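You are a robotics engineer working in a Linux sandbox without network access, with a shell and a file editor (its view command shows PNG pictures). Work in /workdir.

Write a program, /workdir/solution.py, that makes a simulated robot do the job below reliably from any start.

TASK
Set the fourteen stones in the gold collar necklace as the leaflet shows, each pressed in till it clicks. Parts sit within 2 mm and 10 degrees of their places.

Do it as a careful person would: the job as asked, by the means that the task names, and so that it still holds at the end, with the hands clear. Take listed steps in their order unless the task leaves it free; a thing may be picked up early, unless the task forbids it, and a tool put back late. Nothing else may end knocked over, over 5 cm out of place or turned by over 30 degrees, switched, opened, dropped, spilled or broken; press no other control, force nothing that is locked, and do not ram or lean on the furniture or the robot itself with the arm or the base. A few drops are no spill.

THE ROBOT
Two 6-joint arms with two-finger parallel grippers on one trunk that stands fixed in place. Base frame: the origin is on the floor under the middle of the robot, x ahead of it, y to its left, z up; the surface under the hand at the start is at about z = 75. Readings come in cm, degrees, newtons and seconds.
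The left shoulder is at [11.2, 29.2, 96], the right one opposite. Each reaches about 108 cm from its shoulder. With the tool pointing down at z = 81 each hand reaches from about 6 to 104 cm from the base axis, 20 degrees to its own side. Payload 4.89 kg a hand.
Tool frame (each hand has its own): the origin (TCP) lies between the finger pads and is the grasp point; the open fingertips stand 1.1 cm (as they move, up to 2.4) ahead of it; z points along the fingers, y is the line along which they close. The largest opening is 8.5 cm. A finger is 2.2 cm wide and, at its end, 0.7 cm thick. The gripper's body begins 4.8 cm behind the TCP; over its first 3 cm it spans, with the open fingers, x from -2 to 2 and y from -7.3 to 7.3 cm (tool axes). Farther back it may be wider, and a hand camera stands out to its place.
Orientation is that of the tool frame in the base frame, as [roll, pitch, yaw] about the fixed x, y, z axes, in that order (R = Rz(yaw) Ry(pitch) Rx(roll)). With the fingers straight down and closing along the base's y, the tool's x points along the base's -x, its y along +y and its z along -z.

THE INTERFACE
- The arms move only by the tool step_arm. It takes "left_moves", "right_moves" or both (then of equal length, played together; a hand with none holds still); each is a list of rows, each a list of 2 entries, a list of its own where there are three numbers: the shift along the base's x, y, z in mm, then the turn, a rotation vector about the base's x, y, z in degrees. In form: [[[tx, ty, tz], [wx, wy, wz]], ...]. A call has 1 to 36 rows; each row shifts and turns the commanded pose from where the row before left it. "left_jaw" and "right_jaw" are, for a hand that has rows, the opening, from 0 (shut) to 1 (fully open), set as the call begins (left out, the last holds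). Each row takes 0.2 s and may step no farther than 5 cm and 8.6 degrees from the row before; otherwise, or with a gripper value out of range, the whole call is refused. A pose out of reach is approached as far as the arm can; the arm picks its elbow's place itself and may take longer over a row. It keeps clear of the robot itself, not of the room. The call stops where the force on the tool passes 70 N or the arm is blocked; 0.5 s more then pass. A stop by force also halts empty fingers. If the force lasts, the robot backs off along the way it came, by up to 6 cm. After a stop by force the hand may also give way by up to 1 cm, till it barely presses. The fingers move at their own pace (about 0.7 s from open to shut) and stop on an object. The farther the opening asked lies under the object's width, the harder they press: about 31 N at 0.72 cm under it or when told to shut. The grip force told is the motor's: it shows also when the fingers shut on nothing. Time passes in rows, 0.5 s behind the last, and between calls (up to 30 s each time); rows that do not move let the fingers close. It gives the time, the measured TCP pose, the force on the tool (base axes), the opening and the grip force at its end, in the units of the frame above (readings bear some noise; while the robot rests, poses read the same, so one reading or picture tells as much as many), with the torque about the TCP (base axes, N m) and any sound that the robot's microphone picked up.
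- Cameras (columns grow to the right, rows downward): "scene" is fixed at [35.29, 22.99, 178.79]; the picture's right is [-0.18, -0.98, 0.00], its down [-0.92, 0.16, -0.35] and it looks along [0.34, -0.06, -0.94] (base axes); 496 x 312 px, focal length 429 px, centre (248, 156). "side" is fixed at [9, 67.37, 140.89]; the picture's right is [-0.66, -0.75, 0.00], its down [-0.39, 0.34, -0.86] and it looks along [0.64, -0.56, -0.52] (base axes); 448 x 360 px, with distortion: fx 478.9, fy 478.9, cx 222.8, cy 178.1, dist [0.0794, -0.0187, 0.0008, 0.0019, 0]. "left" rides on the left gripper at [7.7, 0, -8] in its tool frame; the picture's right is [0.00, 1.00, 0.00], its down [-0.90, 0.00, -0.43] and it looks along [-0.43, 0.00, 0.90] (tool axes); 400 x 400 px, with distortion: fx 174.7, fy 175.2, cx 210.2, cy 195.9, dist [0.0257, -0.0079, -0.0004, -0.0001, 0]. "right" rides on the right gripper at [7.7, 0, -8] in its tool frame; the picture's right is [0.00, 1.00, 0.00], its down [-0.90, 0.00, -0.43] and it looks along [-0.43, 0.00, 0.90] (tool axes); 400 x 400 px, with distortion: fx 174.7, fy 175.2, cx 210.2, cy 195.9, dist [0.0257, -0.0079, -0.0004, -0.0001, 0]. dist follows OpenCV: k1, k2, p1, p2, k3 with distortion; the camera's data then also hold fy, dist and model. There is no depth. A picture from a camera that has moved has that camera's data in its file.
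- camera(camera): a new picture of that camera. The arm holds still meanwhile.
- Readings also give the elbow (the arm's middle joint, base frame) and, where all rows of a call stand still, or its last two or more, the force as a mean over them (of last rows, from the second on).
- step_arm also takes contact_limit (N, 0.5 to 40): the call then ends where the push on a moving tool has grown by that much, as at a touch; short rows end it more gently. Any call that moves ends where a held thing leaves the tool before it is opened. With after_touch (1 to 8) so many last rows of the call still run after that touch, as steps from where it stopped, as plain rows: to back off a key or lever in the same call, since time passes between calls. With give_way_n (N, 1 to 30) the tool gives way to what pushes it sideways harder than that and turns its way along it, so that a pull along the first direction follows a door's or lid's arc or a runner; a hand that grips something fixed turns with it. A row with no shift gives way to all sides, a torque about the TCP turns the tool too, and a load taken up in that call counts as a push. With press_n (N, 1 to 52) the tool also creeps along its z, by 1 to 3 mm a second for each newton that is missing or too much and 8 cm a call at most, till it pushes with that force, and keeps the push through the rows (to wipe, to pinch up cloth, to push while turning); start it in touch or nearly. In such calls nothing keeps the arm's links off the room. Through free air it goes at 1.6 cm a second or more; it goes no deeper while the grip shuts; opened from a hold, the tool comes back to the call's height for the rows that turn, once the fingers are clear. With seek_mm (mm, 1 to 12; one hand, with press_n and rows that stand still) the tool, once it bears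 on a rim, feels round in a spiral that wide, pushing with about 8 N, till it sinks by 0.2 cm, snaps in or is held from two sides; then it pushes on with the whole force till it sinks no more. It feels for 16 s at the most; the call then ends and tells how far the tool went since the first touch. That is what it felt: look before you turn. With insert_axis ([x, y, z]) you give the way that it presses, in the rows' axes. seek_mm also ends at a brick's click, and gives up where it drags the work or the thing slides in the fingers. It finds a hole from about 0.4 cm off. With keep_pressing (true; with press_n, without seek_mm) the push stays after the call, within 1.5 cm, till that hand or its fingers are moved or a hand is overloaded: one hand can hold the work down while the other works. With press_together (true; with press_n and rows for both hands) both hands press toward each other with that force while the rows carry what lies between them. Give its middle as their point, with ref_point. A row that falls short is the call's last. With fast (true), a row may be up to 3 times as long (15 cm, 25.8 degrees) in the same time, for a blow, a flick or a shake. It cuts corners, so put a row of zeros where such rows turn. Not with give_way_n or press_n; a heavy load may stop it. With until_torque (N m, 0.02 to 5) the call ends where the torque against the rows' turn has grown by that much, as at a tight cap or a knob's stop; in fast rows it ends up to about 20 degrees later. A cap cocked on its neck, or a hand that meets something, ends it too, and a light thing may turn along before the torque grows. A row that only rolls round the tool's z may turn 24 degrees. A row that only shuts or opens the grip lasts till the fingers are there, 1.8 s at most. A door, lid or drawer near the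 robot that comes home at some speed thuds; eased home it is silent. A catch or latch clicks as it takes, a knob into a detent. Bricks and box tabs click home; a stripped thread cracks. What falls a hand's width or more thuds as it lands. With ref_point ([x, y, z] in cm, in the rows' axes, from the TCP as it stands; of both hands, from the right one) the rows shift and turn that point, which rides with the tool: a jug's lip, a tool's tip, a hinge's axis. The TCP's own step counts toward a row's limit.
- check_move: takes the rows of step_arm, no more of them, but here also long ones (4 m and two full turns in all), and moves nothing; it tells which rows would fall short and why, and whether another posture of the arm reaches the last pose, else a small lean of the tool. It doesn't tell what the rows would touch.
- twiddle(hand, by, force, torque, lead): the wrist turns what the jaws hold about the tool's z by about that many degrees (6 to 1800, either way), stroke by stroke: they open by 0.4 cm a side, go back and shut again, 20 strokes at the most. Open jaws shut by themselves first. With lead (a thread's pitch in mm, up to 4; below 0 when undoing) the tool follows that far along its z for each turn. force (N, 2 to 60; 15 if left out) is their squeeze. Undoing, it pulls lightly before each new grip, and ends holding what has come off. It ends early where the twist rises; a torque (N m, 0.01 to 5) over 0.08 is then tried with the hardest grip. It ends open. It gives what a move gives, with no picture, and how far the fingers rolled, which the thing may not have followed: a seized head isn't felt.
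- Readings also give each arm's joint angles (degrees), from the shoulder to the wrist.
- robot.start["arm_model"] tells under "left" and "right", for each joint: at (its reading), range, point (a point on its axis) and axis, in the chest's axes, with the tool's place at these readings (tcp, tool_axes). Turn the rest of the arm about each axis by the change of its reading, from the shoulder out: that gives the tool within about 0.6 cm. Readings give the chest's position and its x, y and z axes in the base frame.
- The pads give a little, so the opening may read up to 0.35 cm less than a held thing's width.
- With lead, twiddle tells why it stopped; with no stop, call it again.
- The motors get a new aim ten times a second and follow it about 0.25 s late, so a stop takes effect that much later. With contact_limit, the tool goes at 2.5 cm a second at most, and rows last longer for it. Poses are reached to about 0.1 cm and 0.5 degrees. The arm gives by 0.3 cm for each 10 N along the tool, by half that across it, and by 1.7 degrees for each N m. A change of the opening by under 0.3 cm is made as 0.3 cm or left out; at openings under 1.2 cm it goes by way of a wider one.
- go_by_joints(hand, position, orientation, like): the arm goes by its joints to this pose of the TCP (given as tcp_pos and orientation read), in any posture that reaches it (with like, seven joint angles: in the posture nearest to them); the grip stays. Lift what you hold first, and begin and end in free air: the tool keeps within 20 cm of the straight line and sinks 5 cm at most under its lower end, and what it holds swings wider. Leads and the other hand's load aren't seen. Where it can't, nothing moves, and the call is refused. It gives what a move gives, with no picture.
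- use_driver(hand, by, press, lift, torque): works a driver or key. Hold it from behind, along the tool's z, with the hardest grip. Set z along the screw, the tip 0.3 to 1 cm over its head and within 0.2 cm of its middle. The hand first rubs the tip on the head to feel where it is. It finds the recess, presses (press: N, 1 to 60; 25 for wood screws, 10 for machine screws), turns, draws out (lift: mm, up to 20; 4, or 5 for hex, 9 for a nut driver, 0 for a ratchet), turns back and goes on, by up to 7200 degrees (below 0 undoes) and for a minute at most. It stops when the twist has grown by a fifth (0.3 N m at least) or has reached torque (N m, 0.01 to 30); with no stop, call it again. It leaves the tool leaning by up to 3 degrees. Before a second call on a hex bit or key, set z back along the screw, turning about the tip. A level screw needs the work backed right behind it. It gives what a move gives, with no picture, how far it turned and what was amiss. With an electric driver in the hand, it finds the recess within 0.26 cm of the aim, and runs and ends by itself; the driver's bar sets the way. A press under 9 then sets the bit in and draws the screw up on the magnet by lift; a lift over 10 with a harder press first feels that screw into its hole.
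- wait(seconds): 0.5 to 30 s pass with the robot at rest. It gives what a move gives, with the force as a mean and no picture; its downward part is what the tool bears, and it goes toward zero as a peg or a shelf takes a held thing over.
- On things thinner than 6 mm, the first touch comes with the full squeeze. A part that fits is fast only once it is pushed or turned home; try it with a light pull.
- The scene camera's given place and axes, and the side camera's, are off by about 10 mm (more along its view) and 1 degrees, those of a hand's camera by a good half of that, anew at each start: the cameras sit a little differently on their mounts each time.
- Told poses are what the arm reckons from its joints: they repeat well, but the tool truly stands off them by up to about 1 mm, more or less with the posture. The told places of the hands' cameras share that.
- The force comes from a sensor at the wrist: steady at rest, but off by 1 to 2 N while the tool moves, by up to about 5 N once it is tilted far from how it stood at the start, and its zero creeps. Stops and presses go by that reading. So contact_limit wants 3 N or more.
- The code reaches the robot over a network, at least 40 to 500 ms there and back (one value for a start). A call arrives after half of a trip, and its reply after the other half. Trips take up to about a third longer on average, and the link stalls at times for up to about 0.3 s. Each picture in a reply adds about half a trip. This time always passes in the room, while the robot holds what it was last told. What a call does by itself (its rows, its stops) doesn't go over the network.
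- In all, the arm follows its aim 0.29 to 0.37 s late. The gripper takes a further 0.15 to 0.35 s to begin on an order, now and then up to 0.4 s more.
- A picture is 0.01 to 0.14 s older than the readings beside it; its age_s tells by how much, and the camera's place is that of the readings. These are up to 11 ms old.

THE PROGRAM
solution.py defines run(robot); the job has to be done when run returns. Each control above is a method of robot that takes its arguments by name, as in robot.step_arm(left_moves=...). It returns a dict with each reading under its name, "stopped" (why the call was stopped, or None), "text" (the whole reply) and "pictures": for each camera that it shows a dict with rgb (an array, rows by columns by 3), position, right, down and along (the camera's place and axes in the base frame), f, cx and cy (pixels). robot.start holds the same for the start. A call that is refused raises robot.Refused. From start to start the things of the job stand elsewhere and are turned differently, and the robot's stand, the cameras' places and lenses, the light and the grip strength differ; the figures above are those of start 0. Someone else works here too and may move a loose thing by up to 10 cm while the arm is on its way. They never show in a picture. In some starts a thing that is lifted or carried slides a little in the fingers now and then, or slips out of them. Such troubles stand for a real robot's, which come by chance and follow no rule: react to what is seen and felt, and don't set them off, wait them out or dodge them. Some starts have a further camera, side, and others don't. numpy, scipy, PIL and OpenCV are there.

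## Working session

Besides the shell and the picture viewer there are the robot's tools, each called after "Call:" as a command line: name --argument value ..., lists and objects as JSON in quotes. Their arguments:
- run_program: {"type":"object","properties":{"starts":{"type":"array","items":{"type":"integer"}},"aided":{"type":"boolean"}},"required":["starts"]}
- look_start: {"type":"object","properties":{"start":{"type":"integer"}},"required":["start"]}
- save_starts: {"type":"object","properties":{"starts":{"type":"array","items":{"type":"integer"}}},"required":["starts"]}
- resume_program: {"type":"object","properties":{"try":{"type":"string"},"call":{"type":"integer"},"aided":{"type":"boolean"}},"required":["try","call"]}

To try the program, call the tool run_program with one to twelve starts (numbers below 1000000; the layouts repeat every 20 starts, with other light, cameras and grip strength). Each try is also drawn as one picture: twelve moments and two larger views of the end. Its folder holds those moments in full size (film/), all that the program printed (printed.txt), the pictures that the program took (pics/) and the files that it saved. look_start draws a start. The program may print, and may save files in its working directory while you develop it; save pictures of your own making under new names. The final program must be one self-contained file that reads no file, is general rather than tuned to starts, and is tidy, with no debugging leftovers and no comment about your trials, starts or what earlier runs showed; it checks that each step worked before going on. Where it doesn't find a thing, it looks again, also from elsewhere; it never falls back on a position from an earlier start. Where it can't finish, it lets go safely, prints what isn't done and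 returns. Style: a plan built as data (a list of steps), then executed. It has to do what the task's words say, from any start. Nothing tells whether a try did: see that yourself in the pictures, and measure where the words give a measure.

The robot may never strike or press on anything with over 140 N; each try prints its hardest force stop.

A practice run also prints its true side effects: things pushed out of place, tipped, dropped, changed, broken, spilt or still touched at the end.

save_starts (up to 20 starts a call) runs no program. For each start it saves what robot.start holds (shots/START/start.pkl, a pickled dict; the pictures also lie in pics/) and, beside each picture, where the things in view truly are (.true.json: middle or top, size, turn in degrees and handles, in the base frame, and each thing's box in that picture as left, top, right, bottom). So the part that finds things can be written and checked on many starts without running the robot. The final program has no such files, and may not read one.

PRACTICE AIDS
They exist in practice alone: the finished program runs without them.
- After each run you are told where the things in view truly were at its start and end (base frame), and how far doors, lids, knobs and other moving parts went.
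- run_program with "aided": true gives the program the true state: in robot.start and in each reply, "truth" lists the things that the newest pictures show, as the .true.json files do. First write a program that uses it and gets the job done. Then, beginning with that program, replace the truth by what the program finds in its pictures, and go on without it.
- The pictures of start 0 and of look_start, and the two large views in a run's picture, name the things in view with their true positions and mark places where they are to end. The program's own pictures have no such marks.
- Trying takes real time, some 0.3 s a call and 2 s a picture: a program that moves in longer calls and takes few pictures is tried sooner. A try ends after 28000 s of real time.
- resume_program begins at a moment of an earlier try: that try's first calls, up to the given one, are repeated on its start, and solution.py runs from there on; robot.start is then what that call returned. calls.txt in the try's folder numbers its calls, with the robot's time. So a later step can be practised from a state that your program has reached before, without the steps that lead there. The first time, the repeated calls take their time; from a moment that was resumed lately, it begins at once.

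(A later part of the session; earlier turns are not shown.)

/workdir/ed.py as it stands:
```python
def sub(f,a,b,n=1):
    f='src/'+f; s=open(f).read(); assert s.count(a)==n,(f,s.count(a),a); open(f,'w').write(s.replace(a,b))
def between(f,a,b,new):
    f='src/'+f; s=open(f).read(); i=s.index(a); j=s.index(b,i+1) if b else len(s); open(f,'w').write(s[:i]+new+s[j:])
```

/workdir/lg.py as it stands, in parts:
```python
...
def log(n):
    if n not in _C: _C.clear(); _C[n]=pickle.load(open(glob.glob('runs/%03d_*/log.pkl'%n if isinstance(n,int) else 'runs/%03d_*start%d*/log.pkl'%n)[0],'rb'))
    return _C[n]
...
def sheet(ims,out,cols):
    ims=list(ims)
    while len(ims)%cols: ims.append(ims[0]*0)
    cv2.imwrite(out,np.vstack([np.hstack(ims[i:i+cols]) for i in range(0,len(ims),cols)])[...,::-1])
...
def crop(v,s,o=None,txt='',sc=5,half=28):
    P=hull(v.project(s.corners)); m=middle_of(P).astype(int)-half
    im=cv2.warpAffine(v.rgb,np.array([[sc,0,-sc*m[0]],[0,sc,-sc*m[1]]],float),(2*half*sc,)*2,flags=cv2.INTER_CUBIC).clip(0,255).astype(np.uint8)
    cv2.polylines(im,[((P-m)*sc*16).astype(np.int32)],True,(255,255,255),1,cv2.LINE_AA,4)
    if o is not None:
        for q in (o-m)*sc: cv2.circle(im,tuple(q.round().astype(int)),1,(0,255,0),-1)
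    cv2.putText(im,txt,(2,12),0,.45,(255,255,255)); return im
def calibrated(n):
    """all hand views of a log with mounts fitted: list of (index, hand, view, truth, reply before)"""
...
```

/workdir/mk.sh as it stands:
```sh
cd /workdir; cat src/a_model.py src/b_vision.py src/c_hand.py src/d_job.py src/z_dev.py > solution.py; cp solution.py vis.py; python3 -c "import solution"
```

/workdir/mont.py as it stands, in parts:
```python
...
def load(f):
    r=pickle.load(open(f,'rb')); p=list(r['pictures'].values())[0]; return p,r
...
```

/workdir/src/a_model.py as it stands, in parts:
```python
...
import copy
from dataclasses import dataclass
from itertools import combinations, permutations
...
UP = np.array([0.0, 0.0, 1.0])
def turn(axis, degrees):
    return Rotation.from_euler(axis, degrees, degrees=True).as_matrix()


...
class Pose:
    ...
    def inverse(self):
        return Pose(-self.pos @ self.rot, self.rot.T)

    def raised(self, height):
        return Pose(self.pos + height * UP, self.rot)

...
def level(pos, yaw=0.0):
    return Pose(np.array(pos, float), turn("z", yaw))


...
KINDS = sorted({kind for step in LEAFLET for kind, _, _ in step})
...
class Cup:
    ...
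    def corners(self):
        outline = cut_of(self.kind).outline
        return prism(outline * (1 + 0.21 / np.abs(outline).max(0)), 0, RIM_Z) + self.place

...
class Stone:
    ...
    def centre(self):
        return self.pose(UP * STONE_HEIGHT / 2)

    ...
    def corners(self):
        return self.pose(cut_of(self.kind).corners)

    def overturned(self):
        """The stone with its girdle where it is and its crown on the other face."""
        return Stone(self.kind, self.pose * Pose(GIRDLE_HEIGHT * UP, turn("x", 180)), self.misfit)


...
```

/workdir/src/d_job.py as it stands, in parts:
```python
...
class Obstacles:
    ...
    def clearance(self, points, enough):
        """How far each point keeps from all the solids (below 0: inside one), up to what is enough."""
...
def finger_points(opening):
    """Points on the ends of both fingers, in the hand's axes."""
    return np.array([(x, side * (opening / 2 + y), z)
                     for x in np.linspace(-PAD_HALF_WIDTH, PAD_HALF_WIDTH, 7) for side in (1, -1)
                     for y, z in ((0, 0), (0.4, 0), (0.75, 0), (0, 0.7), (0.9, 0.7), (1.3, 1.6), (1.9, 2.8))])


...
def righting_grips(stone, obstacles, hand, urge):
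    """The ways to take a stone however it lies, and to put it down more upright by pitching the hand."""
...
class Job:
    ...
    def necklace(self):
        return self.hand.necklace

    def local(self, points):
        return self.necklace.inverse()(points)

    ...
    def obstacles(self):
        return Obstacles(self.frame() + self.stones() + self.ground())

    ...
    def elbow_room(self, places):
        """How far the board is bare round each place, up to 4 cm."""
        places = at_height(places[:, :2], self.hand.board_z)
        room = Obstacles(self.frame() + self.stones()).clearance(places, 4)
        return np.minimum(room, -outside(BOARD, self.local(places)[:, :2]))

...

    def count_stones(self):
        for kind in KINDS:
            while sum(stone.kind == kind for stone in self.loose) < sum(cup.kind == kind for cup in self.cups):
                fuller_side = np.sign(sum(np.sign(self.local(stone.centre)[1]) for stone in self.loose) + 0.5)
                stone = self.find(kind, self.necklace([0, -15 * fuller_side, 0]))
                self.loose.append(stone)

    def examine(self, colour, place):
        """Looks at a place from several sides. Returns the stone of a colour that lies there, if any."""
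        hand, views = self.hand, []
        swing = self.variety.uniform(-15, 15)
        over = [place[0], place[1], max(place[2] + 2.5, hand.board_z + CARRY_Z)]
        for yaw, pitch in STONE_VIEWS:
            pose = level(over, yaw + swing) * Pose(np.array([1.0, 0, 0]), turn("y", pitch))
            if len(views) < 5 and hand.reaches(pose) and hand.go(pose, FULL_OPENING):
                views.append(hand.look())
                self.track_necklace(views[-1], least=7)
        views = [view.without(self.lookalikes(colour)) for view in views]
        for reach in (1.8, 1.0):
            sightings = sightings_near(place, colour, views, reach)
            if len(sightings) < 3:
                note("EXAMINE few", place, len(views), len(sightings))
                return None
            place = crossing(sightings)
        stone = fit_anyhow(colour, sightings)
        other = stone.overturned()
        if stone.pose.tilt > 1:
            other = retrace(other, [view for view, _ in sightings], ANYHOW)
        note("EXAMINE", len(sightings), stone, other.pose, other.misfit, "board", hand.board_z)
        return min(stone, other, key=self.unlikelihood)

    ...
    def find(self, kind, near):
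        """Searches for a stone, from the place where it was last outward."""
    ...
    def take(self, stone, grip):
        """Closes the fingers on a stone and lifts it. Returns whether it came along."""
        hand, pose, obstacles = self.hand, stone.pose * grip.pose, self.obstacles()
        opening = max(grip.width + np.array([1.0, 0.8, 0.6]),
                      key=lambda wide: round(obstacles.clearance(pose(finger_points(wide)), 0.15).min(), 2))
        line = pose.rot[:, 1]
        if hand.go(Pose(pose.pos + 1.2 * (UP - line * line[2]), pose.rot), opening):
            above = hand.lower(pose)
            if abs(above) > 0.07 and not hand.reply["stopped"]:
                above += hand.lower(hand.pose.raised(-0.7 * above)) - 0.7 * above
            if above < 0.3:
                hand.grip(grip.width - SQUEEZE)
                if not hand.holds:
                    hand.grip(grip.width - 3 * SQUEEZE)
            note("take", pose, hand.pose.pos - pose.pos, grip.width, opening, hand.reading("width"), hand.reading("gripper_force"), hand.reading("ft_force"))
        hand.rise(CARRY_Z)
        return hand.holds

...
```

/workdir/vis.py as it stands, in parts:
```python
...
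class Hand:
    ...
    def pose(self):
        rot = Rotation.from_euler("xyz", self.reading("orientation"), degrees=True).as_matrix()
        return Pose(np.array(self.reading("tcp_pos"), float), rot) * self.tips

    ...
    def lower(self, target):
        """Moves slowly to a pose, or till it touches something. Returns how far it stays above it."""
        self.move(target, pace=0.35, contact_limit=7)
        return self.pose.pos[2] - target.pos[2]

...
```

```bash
                    key=lambda stone: gap(stone.centre, place))
        if stone:
            self.loose.remove(stone)
            place, stone = stone.centre, self.confirm(stone, cup)
        for _ in range(ATTEMPTS):
            stone = stone or self.find(cup.kind, place)
            self.loose = [other for other in self.loose if gap(other.centre, stone.centre) > 1]
            self.hand.clicked = False
            if grip := self.setting_grip(stone, cup):
                self.insert(stone, cup, grip)
            elif not self.press_home(stone, cup):
                self.stand_up(stone)
            if self.hand.clicked:
                cup.done = True
                return
            place, stone = self.hand.pose.pos, None
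        raise Trouble("it does not go in")

    def stand_back(self):
        """Leaves nothing in the fingers and takes both hands away from the work."""
        hand = self.hand
        if hand.holds:
            hand.lower(hand.pose.raised(hand.board_z + GRIP_Z - hand.pose.pos[2]))
            hand.grip(hand.reading("width") + RELEASE)
        for hand in self.hands:
            hand.withdraw()


def run(robot):
    job = Job(robot)
    steps = job.plan()
    for number, (name, action, arguments) in enumerate(steps):
        note("==", name)
        try:
            action(*arguments)
        except (Trouble, robot.Refused) as trouble:
            print(f"Could not {name}: {trouble}.")
            print("Not done:", "; ".join(step[0] for step in steps[number:]))
            break
    else:
        print("All fourteen stones are set.")
    job.stand_back()
E
sh mk.sh; grep -h " press " runs/00[78]*/notes.txt | grep False | wc -l; grep -h " press " runs/00[78]*/notes.txt | wc -l
cat > t9.py <<'E'
from lg import *
import time
class R: pass
seen=set()
for i in range(20):
    r=R(); r.start=pickle.load(open('shots/%d/start.pkl'%i,'rb')); j=Job(r); j.find_necklace()
    n=j.necklace; key=tuple((np.round((n.pos[:2]-[62.8,3])/5)).astype(int))
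    true=level([62.8+5*key[0],3+5*key[1],77.6])
    out=[]
    for h in j.hands:
        h.necklace=true; out.append(''.join('01'[h.reaches(level(h.necklace(MIDDLE), yaw) * Pose(np.array([4.0, 0, height]), turn("y", pitch)))] for height,yaw,pitch in NECKLACE_VIEWS))
    print(i,true.pos[:2],n.pos[:2]-true.pos[:2],n.yaw,out,[np.round(h.pose.pos).astype(int).tolist() for h in j.hands])
E
python3 t9.py
```

```text
15
115
0 [72.8  8. ] [ 0.1 -0. ] -0.0 ['11111111', '11011111'] [[61, 50, 109], [55, -8, 102]]
1 [72.8 -7. ] [1.59 0.06] -0.0 ['11111111', '11111111'] [[63, 32, 109], [59, -20, 102]]
2 [ 67.8 -12. ] [-0.49  0.1 ] -0.0 ['11111111', '11111111'] [[50, 25, 103], [51, -24, 100]]
3 [57.8 -7. ] [ 1.57 -0.34] -0.0 ['11111111', '11111111'] [[52, 20, 102], [68, -24, 99]]
4 [62.8  8. ] [-0.83  0.73] -0.0 ['11111111', '11111111'] [[47, 43, 101], [56, -7, 107]]
5 [77.8 -7. ] [0.95 0.65] -0.0 ['11011100', '11111111'] [[59, 27, 104], [58, -20, 108]]
6 [62.8  3. ] [-1.05  2.01] -0.0 ['11111111', '11111111'] [[63, 41, 101], [54, -14, 100]]
7 [62.8 -7. ] [0.29 0.7 ] -0.0 ['11111111', '11111111'] [[71, 37, 99], [52, -21, 103]]
8 [67.8 -7. ] [-0.93  0.96] -0.0 ['11111111', '11111111'] [[56, 22, 104], [67, -31, 106]]
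9 [62.8 -2. ] [2.39 2.39] -0.0 ['11111111', '11111111'] [[54, 34, 107], [55, -11, 109]]
10 [62.8 -7. ] [ 1.15 -0.02] -0.0 ['11111111', '11111111'] [[58, 24, 102], [54, -14, 108]]
11 [62.8  3. ] [1.37 0.38] -0.0 ['11111111', '11111111'] [[63, 43, 106], [55, -8, 100]]
12 [72.8 -2. ] [-1.43 -0.09] -0.0 ['11111111', '11111111'] [[60, 32, 109], [60, -12, 99]]
13 [77.8 -2. ] [-1.25 -1.33] -0.0 ['11011111', '11111111'] [[68, 40, 103], [54, -14, 106]]
14 [ 67.8 -12. ] [-0.89  0.9 ] -0.0 ['11111111', '11111111'] [[67, 23, 103], [49, -26, 107]]
15 [72.8  3. ] [ 0.69 -1.43] -0.0 ['11111111', '11111111'] [[63, 49, 102], [56, -8, 108]]
16 [72.8 -7. ] [-1.38 -0.49] -0.0 ['11111111', '11111111'] [[70, 30, 99], [52, -22, 107]]
17 [77.8  8. ] [-0.11  0.08] -0.0 ['11111111', '11011010'] [[52, 39, 100], [55, -13, 109]]
18 [72.8  3. ] [-0.   -0.16] -0.0 ['11111111', '11111111'] [[52, 34, 102], [55, -10, 101]]
19 [72.8 -7. ] [-0.09 -0.81] -0.0 ['11111111', '11111111'] [[68, 27, 102], [54, -16, 103]]
```

```bash
cd /workdir; python3 - <<'E'
from ed import *
sub('d_job.py','''            if abs(above) > 0.07 and not hand.reply["stopped"]:
                above += hand.lower(hand.pose.raised(-0.7 * above)) - 0.7 * above
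            if above < 0.3:''','''            if abs(above) > 0.07 and not hand.reply["stopped"]:
                hand.lower(hand.pose.raised(-0.7 * above))
            if hand.pose.pos[2] < pose.pos[2] + 0.3:''')
between('d_job.py','    def count_stones','    def examine','''    def count_stones(self):
        """Searches for the stones not yet seen. One that stays missing is searched for again in its turn."""
        for kind in KINDS:
            for _ in range(sum(cup.kind == kind for cup in self.cups) - sum(s.kind == kind for s in self.loose)):
                balance = sum(np.sign(self.local(stone.centre)[1]) for stone in self.loose)
                with suppress(Trouble):
                    self.loose.append(self.find(kind, self.necklace([-4, -15 if balance > 0 else 15, 0])))

''')
sub('a_model.py','from dataclasses','from contextlib import suppress\nfrom dataclasses')
E
sh mk.sh; cat > t10.py <<'E'
from lg import *
import time
class R: pass
r=R(); r.start=pickle.load(open('shots/3/start.pkl','rb')); j=Job(r)
for h in j.hands: h.necklace=level([62.8,-7,77.6])
def plan(s):
    t=time.time(); urge = 1.5 if j.elbow_room(s.centre[None])[0] > 2 else 0.4
    O=j.obstacles(); g=min(righting_grips(s,O,j.hand,urge),key=lambda g:g.drawback)
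    P=s.pose*g.pose; held=Stone(s.kind,g.pose.inverse()); lean=turn('y',g.put)
    e=Rotation.from_matrix(P.rot).as_euler('ZXY',degrees=True)
    low=-(held.corners@lean[2]).min()
    print(s.kind,'t%.0f'%s.pose.tilt,'urge',urge,'cost %.2f'%g.drawback,'ypr',e.round(),'w%.2f'%g.width,'girdle mid',held.pose(UP*.35),'clear %.2f'%O.clearance(P(finger_points(g.width+.6)),1).min(),'put',g.put,'-> t%.0f'%(Pose(UP,lean)*held.pose).tilt,'fall %.2f'%max(0,1.1*abs(lean[2,0])+.1-low),'%.1fs'%(time.time()-t))
    return Pose(UP,turn('z',e[0])@lean)*held.pose
def rest(kind,rot,xy):
    s=Stone(kind,Pose(np.r_[xy,0],rot)); return Stone(kind,s.pose.raised(77.6-s.corners[:,2].min()))
for kind in ('pink round','teal oval','teal square','purple oblong','pink teardrop'):
  for yaw in (0,70):
    p=plan(rest(kind,turn('z',yaw)@turn('x',180),[58,10])); plan(rest(kind,p.rot,[58,10]))
plan(rest('pink round',turn('z',40)@turn('x',140),[58,10]))
plan(rest('pink round',turn('y',90),[58,10])); plan(rest('pink round',turn('y',-90),[58,10]))
for c in j.cups[:5]: c.done=True
plan(Stone('purple oval',level([52.8,-12.3,78.02],10)*Pose(np.zeros(3),turn('x',31))))
j.cups[1].done=False
plan(Stone('purple oblong',level([55.5,-7,78.07])).overturned())
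plan(Stone('purple oblong',level([55.5,-7,78.07])))
plan(Stone('purple oblong',level([46.5,-7,75])))
E
OMP_NUM_THREADS=1 python3 t10.py
```

```text
pink round t180 urge 1.5 cost 2.10 ypr [90.  0. 60.] w1.80 girdle mid [0.8  0.   0.15] clear 0.32 put -30.0 -> t90 fall 0.28 2.2s
pink round t90 urge 1.5 cost 0.16 ypr [90.  0. 60.] w1.80 girdle mid [0.4  0.   0.08] clear 0.25 put -15.0 -> t15 fall 0.00 0.9s
pink round t180 urge 1.5 cost 2.10 ypr [70. -0. 60.] w1.80 girdle mid [0.8  0.   0.15] clear 0.32 put -30.0 -> t90 fall 0.28 2.1s
pink round t90 urge 1.5 cost 0.16 ypr [70.  0. 60.] w1.80 girdle mid [ 0.4  -0.    0.08] clear 0.25 put -15.0 -> t15 fall 0.00 0.8s
teal oval t180 urge 1.5 cost 2.14 ypr [90.  0. 60.] w2.40 girdle mid [0.8  0.   0.08] clear 0.35 put -30.0 -> t90 fall 0.32 1.3s
teal oval t90 urge 1.5 cost 0.18 ypr [90.  0. 60.] w2.40 girdle mid [0.8  0.   0.15] clear 0.47 put -10.0 -> t20 fall 0.00 0.8s
teal oval t180 urge 1.5 cost 2.14 ypr [70. -0. 60.] w1.60 girdle mid [0.8  0.   0.15] clear 0.32 put -30.0 -> t90 fall 0.00 1.4s
teal oval t90 urge 1.5 cost 0.15 ypr [-110.   -0.  -20.] w1.60 girdle mid [0.8  0.   0.29] clear 0.28 put 60.0 -> t10 fall 0.00 0.9s
teal square t180 urge 1.5 cost 2.10 ypr [-135.    0.   60.] w1.95 girdle mid [0.8  0.   0.15] clear 0.32 put -30.0 -> t90 fall 0.20 1.4s
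teal square t90 urge 1.5 cost 0.16 ypr [-135.    0.   60.] w1.95 girdle mid [0.4  0.   0.08] clear 0.33 put -15.0 -> t15 fall 0.00 0.7s
teal square t180 urge 1.5 cost 2.10 ypr [-65.   0.  60.] w1.95 girdle mid [ 0.8  -0.    0.15] clear 0.32 put -30.0 -> t90 fall 0.20 1.4s
teal square t90 urge 1.5 cost 0.16 ypr [-65.   0.  60.] w1.95 girdle mid [ 0.4  -0.    0.08] clear 0.33 put -15.0 -> t15 fall 0.00 0.8s
purple oblong t180 urge 1.5 cost 2.15 ypr [90.  0. 55.] w2.50 girdle mid [ 0.4   0.   -0.06] clear 0.11 put -35.0 -> t90 fall 0.01 1.6s
purple oblong t90 urge 1.5 cost 0.16 ypr [90.  0. 60.] w2.50 girdle mid [0.4  0.   0.08] clear 0.25 put -15.0 -> t15 fall 0.00 0.9s
purple oblong t180 urge 1.5 cost 2.35 ypr [-20.   0. -30.] w2.50 girdle mid [-0.2  -0.    0.08] clear 0.13 put 60.0 -> t90 fall 0.37 1.2s
purple oblong t90 urge 1.5 cost 0.18 ypr [-20.   0. -10.] w2.50 girdle mid [0.8  0.   0.29] clear 0.28 put 60.0 -> t20 fall 0.00 0.6s
pink teardrop t180 urge 1.5 cost 2.09 ypr [90.  0. 60.] w2.60 girdle mid [0.8  0.01 0.08] clear 0.35 put -30.0 -> t90 fall 0.17 1.2s
pink teardrop t90 urge 1.5 cost 0.16 ypr [90.  0. 60.] w2.60 girdle mid [0.4  0.01 0.08] clear 0.30 put -15.0 -> t15 fall 0.00 0.7s
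pink teardrop t180 urge 1.5 cost 2.22 ypr [-125.   -0.   60.] w1.84 girdle mid [ 0.65 -0.09  0.04] clear 0.25 put -30.0 -> t90 fall 0.00 1.4s
pink teardrop t90 urge 1.5 cost 0.15 ypr [-125.    0.   60.] w1.84 girdle mid [ 0.05 -0.09  0.  ] clear 0.35 put -20.0 -> t10 fall 0.00 0.8s
pink round t140 urge 1.5 cost 1.23 ypr [130.   0. -30.] w1.80 girdle mid [0.2  0.   0.08] clear 0.13 put 60.0 -> t50 fall 0.01 1.1s
pink round t90 urge 1.5 cost 0.18 ypr [180.   0. -10.] w1.80 girdle mid [ 0.8  -0.    0.29] clear 0.28 put 60.0 -> t20 fall 0.00 0.8s
pink round t90 urge 1.5 cost 0.18 ypr [ -0.   0. -10.] w1.80 girdle mid [0.8  0.   0.29] clear 0.28 put 60.0 -> t20 fall 0.00 0.8s
purple oval t31 urge 0.4 cost -0.11 ypr [100.   0. -10.] w2.40 girdle mid [-0.8  -0.    0.15] clear 0.19 put 0.0 -> t21 fall 0.00 0.8s
purple oblong t180 urge 0.4 cost 0.61 ypr [-180.    0.    0.] w1.80 girdle mid [ 0.   -0.    0.08] clear 0.19 put 0.0 -> t180 fall 0.00 1.6s
purple oblong t0 urge 0.4 cost -0.19 ypr [-0.  0.  0.] w1.80 girdle mid [0.   0.   0.08] clear 0.19 put 0.0 -> t0 fall 0.00 1.6s
purple oblong t0 urge 0.4 cost -0.25 ypr [-0.  0.  0.] w1.80 girdle mid [0.   0.   0.08] clear 0.27 put 0.0 -> t0 fall 0.00 1.0s
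```

Call:
run_program --starts '[3,9,10,4]' --aided true

```text
start 3: the program ran to its end; ended at 578 s after 301 calls; force stops 0; side effects: none; picture: runs/009_start3/film.png
truly, at the start (base frame, cm): purple oblong stone middle [61.7, -22.5, 78.1], turned -79.0 degrees; pink round stone middle [66.7, 8.5, 78.1], turned -109.0 degrees; pink round stone middle [66.7, -22.5, 78.1], turned -95.0 degrees; teal square stone middle [56.7, 8.5, 78.1], turned -57.0 degrees; teal square stone middle [51.7, -22.5, 78.1], turned -62.0 degrees; yellow round stone middle [65.2, -28.0, 78.1], turned -66.0 degrees; yellow round stone middle [61.7, 8.5, 78.1], turned -98.0 degrees; teal teardrop stone middle [54.2, 14.0, 78.1], turned -91.0 degrees; purple oval stone middle [54.2, -28.0, 78.1], turned -78.0 degrees; purple oval stone middle [65.2, 14.0, 78.1], turned -121.0 degrees; pink teardrop stone middle [51.7, 8.5, 78.1], turned -86.0 degrees; pink teardrop stone middle [59.7, -28.0, 78.1], turned -106.0 degrees; teal oval stone middle [59.7, 14.0, 78.1], turned -63.0 degrees; teal oval stone middle [56.7, -22.5, 78.1], turned -121.0 degrees; necklace leaflet middle [82.8, -28.3, 93.5], turned -90.0 degrees; label printer print button middle [81.9, -8.8, 83.7], slid to -0.0 (shut 0.0, open 0.2)
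truly, at the end (base frame, cm): purple oblong stone middle [55.5, -7.0, 78.3], turned -90.0 degrees; pink round stone middle [56.2, -3.4, 78.3], turned -121.0 degrees; pink round stone middle [56.2, -10.6, 78.3], turned -91.0 degrees; teal square stone middle [58.3, -0.6, 78.3], turned 0.0 degrees; teal square stone middle [58.3, -13.5, 78.3], turned 180.0 degrees; yellow round stone middle [61.3, -15.0, 78.3], turned 180.0 degrees; yellow round stone middle [61.3, 1.0, 78.3], turned -1.0 degrees; teal teardrop stone middle [51.6, -7.0, 78.3], turned -91.0 degrees; purple oval stone middle [52.1, -10.6, 78.3], turned -91.0 degrees; purple oval stone middle [52.1, -3.4, 78.3], turned -89.0 degrees; pink teardrop stone middle [53.7, -0.2, 78.3], turned -90.0 degrees; pink teardrop stone middle [53.7, -13.8, 78.3], turned -91.0 degrees; teal oval stone middle [56.2, 2.4, 78.3], turned -88.0 degrees; teal oval stone middle [56.2, -16.4, 78.3], turned -91.0 degrees; order slip middle [54.5, 42.0, 75.0], turned -90.0 degrees; padded mailer middle [58.0, -42.0, 75.7], turned -88.0 degrees
truly, parts that move: label printer print button slides from 0 (shut) to 2 (open) mm: -0 at the start, -0 to -0 on the way, -0 at the end; label printer power button slides from 0 (shut) to 2 (open) mm: -0 at the start, -0 to -0 on the way, -0 at the end
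All fourteen stones are set.

start 9: the program ran to its end; ended at 610 s after 262 calls; force stops 0; side effects: none; picture: runs/009_start9/film.png
truly, at the start (base frame, cm): purple oblong stone middle [61.7, -12.5, 78.1], turned -79.0 degrees; pink round stone middle [66.7, 18.5, 78.1], turned -109.0 degrees; pink round stone middle [66.7, -12.5, 78.1], turned -95.0 degrees; teal square stone middle [56.7, 18.5, 78.1], turned -57.0 degrees; teal square stone middle [51.7, -12.5, 78.1], turned -62.0 degrees; yellow round stone middle [65.2, -18.0, 78.1], turned -66.0 degrees; yellow round stone middle [61.7, 18.5, 78.1], turned -98.0 degrees; teal teardrop stone middle [54.2, 24.0, 78.1], turned -90.0 degrees; purple oval stone middle [54.2, -18.0, 78.1], turned -78.0 degrees; purple oval stone middle [65.2, 24.0, 78.1], turned -121.0 degrees; pink teardrop stone middle [51.7, 18.5, 78.1], turned -86.0 degrees; pink teardrop stone middle [59.7, -18.0, 78.1], turned -106.0 degrees; teal oval stone middle [59.7, 24.0, 78.1], turned -63.0 degrees; teal oval stone middle [56.7, -12.5, 78.1], turned -121.0 degrees; tape roll middle [87.4, -13.0, 123.2], turned -91.0 degrees; thank you card middle [60.0, 37.5, 75.0], turned -94.0 degrees
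truly, at the end (base frame, cm): purple oblong stone middle [55.5, 3.0, 78.3], turned -89.0 degrees; pink round stone middle [56.2, 6.6, 78.3], turned -115.0 degrees; pink round stone middle [56.2, -0.6, 78.3], turned -90.0 degrees; teal square stone middle [58.3, 9.5, 78.3], turned -1.0 degrees; teal square stone middle [58.3, -3.5, 78.3], turned 180.0 degrees; yellow round stone middle [61.3, -5.0, 78.3], turned 180.0 degrees; yellow round stone middle [61.3, 11.0, 78.3], turned -2.0 degrees; teal teardrop stone middle [51.6, 3.0, 78.3], turned -87.0 degrees; purple oval stone middle [52.1, -0.6, 78.3], turned -91.0 degrees; purple oval stone middle [52.1, 6.6, 78.3], turned -91.0 degrees; pink teardrop stone middle [53.7, 9.8, 78.3], turned -89.0 degrees; pink teardrop stone middle [53.7, -3.8, 78.3], turned -90.0 degrees; teal oval stone middle [56.2, 12.4, 78.3], turned -88.0 degrees; teal oval stone middle [56.2, -6.4, 78.3], turned -91.0 degrees; scarf middle [41.5, -54.3, 77.3], its own corners [[38.5, -57.0, 75.5], [33.5, -63.0, 79.7], [34.7, -45.8, 75.0], [44.9, -44.0, 75.0]], 23% lying open; bracelet sleeve middle [59.6, -46.5, 75.6], turned -90.0 degrees
truly, parts that move: label printer power button slides from 0 (shut) to 2 (open) mm: -0 at the start, -0 to -0 on the way, -0 at the end
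All fourteen stones are set.

start 10: the program ran to its end; ended at 675 s after 348 calls; force stops 0; side effects: none; picture: runs/009_start10/film.png
truly, at the start (base frame, cm): purple oblong stone middle [61.7, -22.5, 78.1], turned -79.0 degrees; pink round stone middle [66.7, 8.5, 78.1], turned -109.0 degrees; pink round stone middle [66.7, -22.5, 78.1], turned -95.0 degrees; teal square stone middle [56.7, 8.5, 78.1], turned -57.0 degrees; teal square stone middle [51.7, -22.5, 78.1], turned -62.0 degrees; yellow round stone middle [65.2, -28.0, 78.1], turned -66.0 degrees; yellow round stone middle [61.7, 8.5, 78.1], turned -98.0 degrees; teal teardrop stone middle [54.2, 14.0, 78.1], turned -91.0 degrees; purple oval stone middle [54.2, -28.0, 78.1], turned -78.0 degrees; purple oval stone middle [65.2, 14.0, 78.1], turned -121.0 degrees; pink teardrop stone middle [51.7, 8.5, 78.1], turned -86.0 degrees; pink teardrop stone middle [59.7, -28.0, 78.1], turned -106.0 degrees; teal oval stone middle [59.7, 14.0, 78.1], turned -63.0 degrees; teal oval stone middle [56.7, -22.5, 78.1], turned -121.0 degrees; thank you card middle [60.0, 27.5, 75.0], turned -94.0 degrees; code scanner power button middle [88.0, 13.0, 101.4], slid to -0.0 (shut 0.0, open 0.2)
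truly, at the end (base frame, cm): purple oblong stone middle [55.5, -7.0, 78.3], turned -90.0 degrees; pink round stone middle [56.2, -3.4, 78.3], turned -118.0 degrees; pink round stone middle [56.2, -10.6, 78.3], turned -90.0 degrees; teal square stone middle [58.3, -0.5, 78.3], turned 0.0 degrees; teal square stone middle [58.3, -13.4, 78.3], turned 90.0 degrees; yellow round stone middle [61.3, -15.0, 78.3], turned 89.0 degrees; yellow round stone middle [61.3, 1.0, 78.3], turned 0.0 degrees; teal teardrop stone middle [51.6, -7.0, 78.3], turned -90.0 degrees; purple oval stone middle [52.1, -10.6, 78.3], turned -91.0 degrees; purple oval stone middle [52.1, -3.4, 78.3], turned -90.0 degrees; pink teardrop stone middle [53.7, -0.2, 78.3], turned -90.0 degrees; pink teardrop stone middle [53.7, -13.8, 78.3], turned -89.0 degrees; teal oval stone middle [56.2, 2.4, 78.3], turned -90.0 degrees; teal oval stone middle [56.2, -16.4, 78.3], turned -91.0 degrees; padded mailer middle [58.0, -42.0, 75.7], turned -88.0 degrees; bracelet sleeve middle [59.6, -56.5, 75.6], turned -90.0 degrees
truly, parts that move: code scanner power button slides from 0 (shut) to 2 (open) mm: -0 at the start, -0 to -0 on the way, -0 at the end; label printer power button slides from 0 (shut) to 2 (open) mm: -0 at the start, -0 to -0 on the way, -0 at the end
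All fourteen stones are set.

start 4: the program ran to its end; ended at 491 s after 262 calls; force stops 0; side effects: none; picture: runs/009_start4/film.png
truly, at the start (base frame, cm): purple oblong stone middle [61.7, -7.5, 78.1], turned -79.0 degrees; pink round stone middle [66.7, 23.5, 78.1], turned -109.0 degrees; pink round stone middle [66.7, -7.5, 78.1], turned -95.0 degrees; teal square stone middle [56.7, 23.5, 78.1], turned -57.0 degrees; teal square stone middle [51.7, -7.5, 78.1], turned -62.0 degrees; yellow round stone middle [65.2, -13.0, 78.1], turned -66.0 degrees; yellow round stone middle [61.7, 23.5, 78.1], turned -98.0 degrees; teal teardrop stone middle [54.2, 29.0, 78.1], turned -91.0 degrees; purple oval stone middle [54.2, -13.0, 78.1], turned -78.0 degrees; purple oval stone middle [65.2, 29.0, 78.1], turned -121.0 degrees; pink teardrop stone middle [51.7, 23.5, 78.1], turned -86.0 degrees; pink teardrop stone middle [59.7, -13.0, 78.1], turned -106.0 degrees; teal oval stone middle [59.7, 29.0, 78.1], turned -63.0 degrees; teal oval stone middle [56.7, -7.5, 78.1], turned -121.0 degrees; thank you card middle [60.0, 42.5, 75.0], turned -94.0 degrees; order slip middle [54.5, 57.0, 75.0], turned -90.0 degrees
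truly, at the end (base frame, cm): purple oblong stone middle [55.5, 8.0, 78.3], turned -89.0 degrees; pink round stone middle [56.2, 11.6, 78.3], turned -120.0 degrees; pink round stone middle [56.2, 4.4, 78.3], turned -92.0 degrees; teal square stone middle [58.3, 14.5, 78.3], turned 0.0 degrees; teal square stone middle [58.3, 1.5, 78.3], turned 180.0 degrees; yellow round stone middle [61.3, 0.0, 78.3], turned 179.0 degrees; yellow round stone middle [61.3, 16.0, 78.3], turned 0.0 degrees; teal teardrop stone middle [51.6, 8.0, 78.3], turned -91.0 degrees; purple oval stone middle [52.1, 4.4, 78.3], turned -91.0 degrees; purple oval stone middle [52.2, 11.6, 78.3], turned -89.0 degrees; pink teardrop stone middle [53.7, 14.8, 78.3], turned -91.0 degrees; pink teardrop stone middle [53.7, 1.2, 78.3], turned -90.0 degrees; teal oval stone middle [56.2, 17.4, 78.3], turned -90.0 degrees; teal oval stone middle [56.2, -1.4, 78.3], turned -91.0 degrees; scarf middle [41.4, -49.4, 77.3], its own corners [[38.5, -52.1, 75.5], [33.5, -58.0, 79.7], [34.7, -40.8, 75.0], [44.9, -39.1, 75.0]], 23% lying open; bracelet sleeve middle [59.6, -41.5, 75.6], turned -90.0 degrees
truly, parts that move: label printer power button slides from 0 (shut) to 2 (open) mm: -0 at the start, -0 to -0 on the way, -0 at the end
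All fourteen stones are set.
```

```bash
cd /workdir; cat > ev.sh <<'E'
for d in runs/$1*; do echo "-- $d $(tail -n1 $d/printed.txt | cut -c1-100)"; grep -E -A0 "FIND|EXAMINE|STAND|PUT|SEEK|PRESS HOME|FEEL|!!|Error|survey (7|14)x" $d/notes.txt | grep -v '^--' | sed 's/; the commanded pose is now the measured one//; s/stopped in row//' | cut -c1-${2:-175}; done
E
sh ev.sh 009; grep -h " press " runs/009*/notes.txt | grep False | wc -l;  grep -h " take " runs/009_start10/notes.txt | cut -c1-150 | head -12
```

```text
-- runs/009_start10 All fourteen stones are set.
48 !!  6 (right hand): the force on the tool changed by as much as was asked; the commanded pose now lies on the row's line, as far along as the tool got None
63 !!  5 (right hand): the force on the tool changed by as much as was asked; the commanded pose now lies on the row's line, as far along as the tool got None
65 !!  8 (right hand): it sank and bears again, or is held from two sides snap
65 SEEK <55.49 -7.02 78.21 y0.3 t1.3> True
112 !!  6 (left hand): the force on the tool changed by as much as was asked; the commanded pose now lies on the row's line, as far along as the tool got None
126 !!  5 (right hand): the held thing left the tool None
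126 FIND teal square [53.57 -20.43 77.56]
138 EXAMINE 5 {teal square <52.52 -21.66 77.84 y11.5 t0.0> m0.24 true [52.6, -21.5, 78.1] y-169 t180} <52.52 -21.66 78.54 y-168.5 t180.0> 0.24 board 77.56
138 STAND UP {teal square <52.52 -21.66 78.54 y-168.5 t180.0> m0.24 true [52.6, -21.5, 78.1] y-169 t180} 1.50 2.10 put -30.00 90.00
146 PUT <60.86 -21.37 78.21 y56.7 t30.0> [-0.01 -0.01 -0.03] True (-0.80 -0.60 -0.50)
148 FIND teal square [60.85 -21.36 77.56]
160 EXAMINE 5 {teal square <60.89 -21.35 78.53 y56.0 t89.7> m0.32 true [61.2, -20.8, 78.6] y-124 t90} <61.35 -20.68 78.45 y-121.1 t88.3> 0.56 board 77.56
160 STAND UP {teal square <60.89 -21.35 78.53 y56.0 t89.7> m0.32 true [61.2, -20.8, 78.6] y-124 t90} 1.50 0.22 put 45.00 24.65
168 PUT <61.43 -20.43 78.50 y-123.6 t45.0> [-0.04 0.05 -0.04] True (-2.40 0.00 -0.70)
170 FIND teal square [61.37 -20.39 77.56]
182 EXAMINE 5 {teal square <60.99 -21.08 77.57 y11.1 t0.0> m0.22 true [61.0, -20.9, 78.1] y-79 t0} <60.99 -21.08 78.27 y-168.9 t180.0> 0.22 board 77.56
194 !! None pop
207 PUT <62.19 -20.17 77.89 y-105.1 t0.0> [-0.01 0.04 0.05] True (0.70 -0.50 0.10)
209 FIND yellow round [62.21 -20.13 77.56]
221 EXAMINE 5 {yellow round <62.13 -20.38 77.56 y0.2 t0.0> m0.26 true [62.2, -20.2, 78.1] y-90 t0} <62.13 -20.38 78.26 y-179.8 t180.0> 0.26 board 77.56
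246 !!  6 (right hand): the force on the tool changed by as much as was asked; the commanded pose now lies on the row's line, as far along as the tool got None
263 !!  6 (left hand): the force on the tool changed by as much as was asked; the commanded pose now lies on the row's line, as far along as the tool got None
293 !!  6 (left hand): the force on the tool changed by as much as was asked; the commanded pose now lies on the row's line, as far along as the tool got None
308 !!  6 (left hand): the force on the tool changed by as much as was asked; the commanded pose now lies on the row's line, as far along as the tool got None
325 !!  6 (right hand): the force on the tool changed by as much as was asked; the commanded pose now lies on the row's line, as far along as the tool got None
340 !!  6 (right hand): the force on the tool changed by as much as was asked; the commanded pose now lies on the row's line, as far along as the tool got None
-- runs/009_start3 All fourteen stones are set.
63 !!  6 (right hand): the force on the tool changed by as much as was asked; the commanded pose now lies on the row's line, as far along as the tool got None
80 !!  6 (left hand): the force on the tool changed by as much as was asked; the commanded pose now lies on the row's line, as far along as the tool got None
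95 !!  6 (left hand): the force on the tool changed by as much as was asked; the commanded pose now lies on the row's line, as far along as the tool got None
128 !!  6 (right hand): the force on the tool changed by as much as was asked; the commanded pose now lies on the row's line, as far along as the tool got None
144 !!  6 (right hand): the force on the tool changed by as much as was asked; the commanded pose now lies on the row's line, as far along as the tool got None
159 !!  6 (right hand): the force on the tool changed by as much as was asked; the commanded pose now lies on the row's line, as far along as the tool got None
173 !!  7 (left hand): the held thing left the tool None
173 FIND purple oval [54.11 -0.68 77.50]
185 EXAMINE 5 {purple oval <56.23 2.45 77.89 y-14.8 t0.0> m0.38 true [56.2, 2.4, 78.4] y-16 t9} <56.23 2.45 78.59 y165.2 t180.0> 0.38 board 77.50
185 STAND UP {purple oval <56.23 2.45 77.89 y-14.8 t0.0> m0.38 true [56.2, 2.4, 78.4] y-16 t9} 0.40 -0.17 put 0.00 0.00
193 PUT <59.43 6.60 77.80 y-0.2 t0.0> [0.03 -0.02 0.18] True (-0.30 0.00 4.30)
195 FIND purple oval [59.41 6.64 77.50]
207 EXAMINE 5 {purple oval <59.33 6.55 77.60 y-9.4 t0.0> m0.29 true [59.4, 6.4, 78.1] y-9 t0} <59.33 6.55 78.30 y170.6 t180.0> 0.29 board 77.50
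216 !!  6 (left hand): the force on the tool changed by as much as was asked; the commanded pose now lies on the row's line, as far along as the tool got None
248 !!  8 (left hand): it sank and bears again, or is held from two sides snap
248 SEEK <56.40 2.42 77.97 y10.8 t1.9> True
278 !!  6 (right hand): the force on the tool changed by as much as was asked; the commanded pose now lies on the row's line, as far along as the tool got None
-- runs/009_start4 All fourteen stones are set.
79 !!  6 (left hand): the force on the tool changed by as much as was asked; the commanded pose now lies on the row's line, as far along as the tool got None
110 !!  6 (left hand): the force on the tool changed by as much as was asked; the commanded pose now lies on the row's line, as far along as the tool got None
127 !!  6 (right hand): the force on the tool changed by as much as was asked; the commanded pose now lies on the row's line, as far along as the tool got None
143 !!  6 (right hand): the force on the tool changed by as much as was asked; the commanded pose now lies on the row's line, as far along as the tool got None
176 !!  6 (left hand): the force on the tool changed by as much as was asked; the commanded pose now lies on the row's line, as far along as the tool got None
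206 !!  6 (left hand): the force on the tool changed by as much as was asked; the commanded pose now lies on the row's line, as far along as the tool got None
253 !!  6 (right hand): the force on the tool changed by as much as was asked; the commanded pose now lies on the row's line, as far along as the tool got None
-- runs/009_start9 All fourteen stones are set.
47 !!  6 (right hand): the force on the tool changed by as much as was asked; the commanded pose now lies on the row's line, as far along as the tool got None
62 !!  6 (right hand): the force on the tool changed by as much as was asked; the commanded pose now lies on the row's line, as far along as the tool got None
79 !!  6 (left hand): the force on the tool changed by as much as was asked; the commanded pose now lies on the row's line, as far along as the tool got None
160 !!  6 (right hand): the force on the tool changed by as much as was asked; the commanded pose now lies on the row's line, as far along as the tool got None
192 !!  6 (left hand): the force on the tool changed by as much as was asked; the commanded pose now lies on the row's line, as far along as the tool got None
195 !! None pop
222 !!  5 (left hand): the force on the tool changed by as much as was asked; the commanded pose now lies on the row's line, as far along as the tool got None
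5
43 take <66.65 -22.69 77.86 y10.9 t0.0> [0.02 0.06 0.03] 1.74 2.74 1.73 17.40 (-0.10 -0.90 0.50)
58 take <61.68 -22.69 77.86 y9.6 t0.0> [0.01 0.05 -0.01] 1.80 2.80 1.79 20.90 (0.20 -0.40 0.00)
75 take <66.83 8.57 77.83 y-5.5 t0.0> [-0.01 -0.06 -0.07] 1.74 2.74 1.76 21.30 (0.20 -0.30 0.10)
91 take <57.22 8.85 77.83 y32.7 t0.0> [-0.01 0.02 0.03] 1.60 2.60 1.60 17.00 (0.10 -0.50 0.40)
106 take <61.80 8.58 77.83 y6.9 t0.0> [0.01 0.07 0.01] 1.74 2.74 1.73 17.50 (0.60 0.00 0.10)
124 take <52.05 -22.47 77.86 y28.7 t0.0> [0.00 0.09 0.06] 1.60 2.60 1.60 21.20 (0.40 -0.60 0.30)
142 take <52.22 -22.10 78.81 y56.5 t60.0> [-0.03 -0.05 0.00] 1.95 2.95 1.95 17.20 (1.50 -1.90 -0.10)
164 take <61.26 -20.79 78.26 y-123.7 t20.0> [-0.04 0.06 -0.05] 1.95 2.95 1.95 16.60 (1.60 -1.00 0.20)
186 take <61.43 -20.99 77.86 y11.1 t0.0> [0.01 -0.00 -0.05] 1.60 2.60 1.60 20.30 (0.90 -1.00 0.00)
201 take <65.17 -28.18 77.86 y8.6 t0.0> [-0.02 -0.06 -0.07] 1.74 2.74 1.73 17.30 (0.40 -0.50 -0.20)
225 take <62.13 -20.38 77.86 y-14.8 t0.0> [-0.02 0.04 0.00] 1.74 2.74 1.73 17.80 (0.00 -1.10 -0.30)
241 take <51.58 -26.08 77.86 y2.1 t0.0> [0.08 0.03 0.00] 1.58 2.58 1.57 21.40 (0.70 -0.30 0.30)
```

```bash
cd /workdir; cat >> lg.py <<'E'
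def show(n,rng):
    st,L=log(n)
    for i in rng:
        nm,k,r=L[i-1]
        if nm!='step_arm': print(i,nm); continue
        h='left' if 'left_moves' in k else 'right'
        rows=np.array(k[h+'_moves'])
        print(i,h[0],len(rows),rows.sum(0)[0]/10,{a[-8:]:round(b,2) for a,b in k.items() if 'moves' not in a},r[h+'_tcp_pos'],r[h+'_orientation'],r[h+'_ft_force'],r[h+'_width'],r[h+'_gripper_force'],(r['stopped'] or '')[30:60],r.get('heard'))
E
python3 - <<'E'
from lg import *
show((9,10),range(190,198)); print(log((9,10))[1][193][2]['text'][:900].split('truth')[0][-300:])
show((9,9),range(191,200))
E
grep -E "^(20[0-6]|189|190) " runs/009_start10/notes.txt | cut -c1-200; grep -l pop runs/*/notes.txt; grep -h -E "^(18[5-9]|19[0-7]) " runs/009_start9/notes.txt | cut -c1-170
```

```text
190 r 3 [-0.02  0.3  -1.34] {} [58.3, -13.83, 81.74] [180.0, -0.1, 89.6] [0.8, -0.6, -0.1] 1.6 20.8  None
191 r 6 [-0.03 -0.01 -1.24] {'ct_limit': 7} [58.27, -13.85, 80.57] [179.6, 0.2, 90.1] [0.5, -0.7, 1.6] 1.6 20.9  None
192 r 6 [0. 0. 0.] {'ight_jaw': 0.0} [58.3, -13.84, 80.57] [179.9, 0.5, 90.1] [0.6, -0.6, 2.5] 1.6 36.0  None
193 r 8 [0. 0. 0.] {'press_n': 24} [58.3, -13.87, 80.47] [179.8, 0.3, 90.1] [-3.0, -5.1, 24.0] 1.6 35.0  snap
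194 r 8 [0. 0. 0.] {'press_n': 2} [58.28, -13.85, 80.49] [179.9, 0.4, 90.1] [0.9, -0.7, 0.4] 1.6 36.5  pop
195 r 6 [0. 0. 0.] {'ight_jaw': 0.24} [58.28, -13.85, 80.5] [179.9, 0.4, 90.1] [1.0, -0.8, 0.1] 1.98 0.0  snap
196 r 5 [0.   0.   2.55] {} [58.27, -13.85, 82.98] [179.9, 0.4, 90.1] [0.4, -0.5, -0.7] 1.98 0.1  None
197 r 16 [  6.83 -14.36   0.07] {'ight_jaw': 0.47} [65.11, -28.24, 82.99] [179.7, -0.1, -170.0] [0.2, -0.5, -0.6] 4.0 0.0  None
ght_gripper_force: 36.5
right_joint angles: [15.4, 29.3, 0.0, 107.0, 136.3, 90.4, 105.4]
right_elbow: [25.91, -35.79, 133.1]
right joints allow a turn about the tool's z of: [70.0, -280.0]
chest position: [0.02, -0.03, 95.99]
chest axes: [[1.0, 0.0, 0.0], [0.0, 1.0, 0.0], [0.0, 0.0, 1.0]]
heard: pop
191 l 3 [ 0.07 -0.07 -1.26] {} [51.2, 2.92, 81.78] [179.8, 0.3, 180.0] [-0.6, 0.0, 0.8] 1.87 18.6  None
192 l 6 [-0.    0.01 -1.27] {'ct_limit': 7} [51.2, 2.9, 80.65] [179.8, -0.3, -180.0] [-0.6, 0.0, 1.4] 1.87 17.8 the force on the tool changed  None
193 l 6 [0. 0. 0.] {'left_jaw': 0.0} [51.2, 2.9, 80.66] [179.8, -0.3, -180.0] [-0.4, 0.2, 1.3] 1.87 30.8  None
194 l 8 [0. 0. 0.] {'press_n': 24} [51.25, 2.94, 80.47] [179.8, -0.1, 179.9] [-6.4, 4.2, 25.1] 1.87 30.7  snap
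195 l 8 [0. 0. 0.] {'press_n': 2} [51.26, 2.93, 80.48] [179.8, -0.2, -180.0] [-0.4, 0.3, 3.3] 1.87 30.6  pop
196 l 6 [0. 0. 0.] {'left_jaw': 0.27} [51.25, 2.94, 80.4] [179.8, -0.2, -180.0] [-0.7, 0.2, 1.2] 2.31 0.1  snap
197 l 5 [0.   0.   2.66] {} [51.24, 2.95, 83.1] [179.8, -0.2, -180.0] [-0.1, 0.3, 0.1] 2.31 0.0  None
198 l 10 [ 8.46 20.97 -0.03] {'left_jaw': 0.47} [59.66, 23.94, 83.11] [-179.8, 0.0, -140.7] [-0.7, -0.1, 0.8] 4.01 0.0  None
199 camera
189 held [0.24 -0.06 0.00] 1.60 {teal square <58.23 -13.92 80.29 y-90.0 t0.1> m0.85 true [58.3, -13.7, 80.9] y-180 t1} hand <58.29 -14.14 80.58 y-90.0 t0.1>
189 necklace <62.72 -7.17 77.56 y-0.1 t0.0>
201 take <65.17 -28.18 77.86 y8.6 t0.0> [-0.02 -0.06 -0.07] 1.74 2.74 1.73 17.30 (0.40 -0.50 -0.20)
204 held [0.47 -0.02 0.00] 1.73 {yellow round <60.89 -16.57 80.32 y-120.1 t0.4> m0.38 true [61.0, -16.3, 81.0] y-90 t1} hand <61.02 -16.13 80.62 y-105.1 t0.4>
runs/008_start9/notes.txt
runs/009_start10/notes.txt
runs/009_start9/notes.txt
187 take <53.87 23.95 77.86 y-3.9 t0.0> [-0.01 -0.01 0.02] 1.90 2.90 1.87 17.30 (0.00 0.00 1.20)
190 held [-0.05 0.01 -0.00] 1.87 {teal teardrop <51.37 3.00 80.19 y-0.4 t0.3> m0.36 true [51.5, 3.1, 80.8] y3 t1} hand <51.13 2.99 80.50 y-0.4 t0.3>
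190 necklace <62.65 2.92 77.56 y-0.1 t0.0>
192 !! stopped in row 6 (left hand): the force on the tool changed by as much as was asked; the commanded pose now lies on the row's line, as far along as the tool got No
192 down [-0.01 -0.02 0.29] (-0.60 0.00 1.40)
194 press 24 0.41 (-6.40 4.20 25.10) True
195 !! None pop
197 == set the left teal oval stone
```

```bash
cd /workdir; cat > t11.py <<'E'
from lg import *
import re,sys
ims=[]
for n in eval(sys.argv[1]):
    V,N=calibrated(n); D={x[0]:x for x in V}
    for l in open(glob.glob('runs/%03d_start%d/notes.txt'%n)[0]):
        m=re.match(r'(\d+) held \[(.*?)\] (\S+) \{(\w+ \w+) <(\S+) (\S+) (\S+) y(\S+) t\S+> m([\d.]+)',l)
        if not m: continue
        sl=np.array(m[2].split(),float)
        if np.linalg.norm(sl)>.17 or float(m[9])>.7:
            s=Stone(m[4],level([float(m[k]) for k in (5,6,7)],float(m[8])))
            ims.append(crop(D[int(m[1])][2],s,None,'%d:%s %.2f %.2f m%s'%(n[1],m[1],sl[0],sl[1],m[9]),3,34))
sheet(ims[:24],'v/a.png',6)
E
python3 t11.py "[(9,10),(9,3),(9,9),(9,4)]"; grep -h " down " runs/009*/notes.txt | awk '{print $5}' | sort | uniq -c | tr '\n' ' '; grep -h -B4 SEEK runs/009*/notes.txt | grep -E "held|down" | grep -v '!!' | cut -c1-170
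```

```text
      3 0.22]       2 0.23]       1 0.24]       4 0.25]       1 0.26]       8 0.27]       5 0.28]       9 0.29]       3 0.30]       5 0.31]       2 0.32]       6 0.33]       1 0.34]       2 0.35]       1 0.36]       1 0.37]       1 0.43]       1 0.48] 63 down [-0.02 0.01 0.48] (0.50 -0.70 0.60)
244 held [-0.22 0.09 0.00] 1.56 {teal oval <55.91 2.53 80.12 y-0.1 t0.4> m0.38 true [56.0, 2.4, 80.6] y1 t1} hand <56.14 2.48 80.42 y9.9 t0.4>
246 down [-0.01 -0.01 0.43] (0.50 -0.90 6.00)
```

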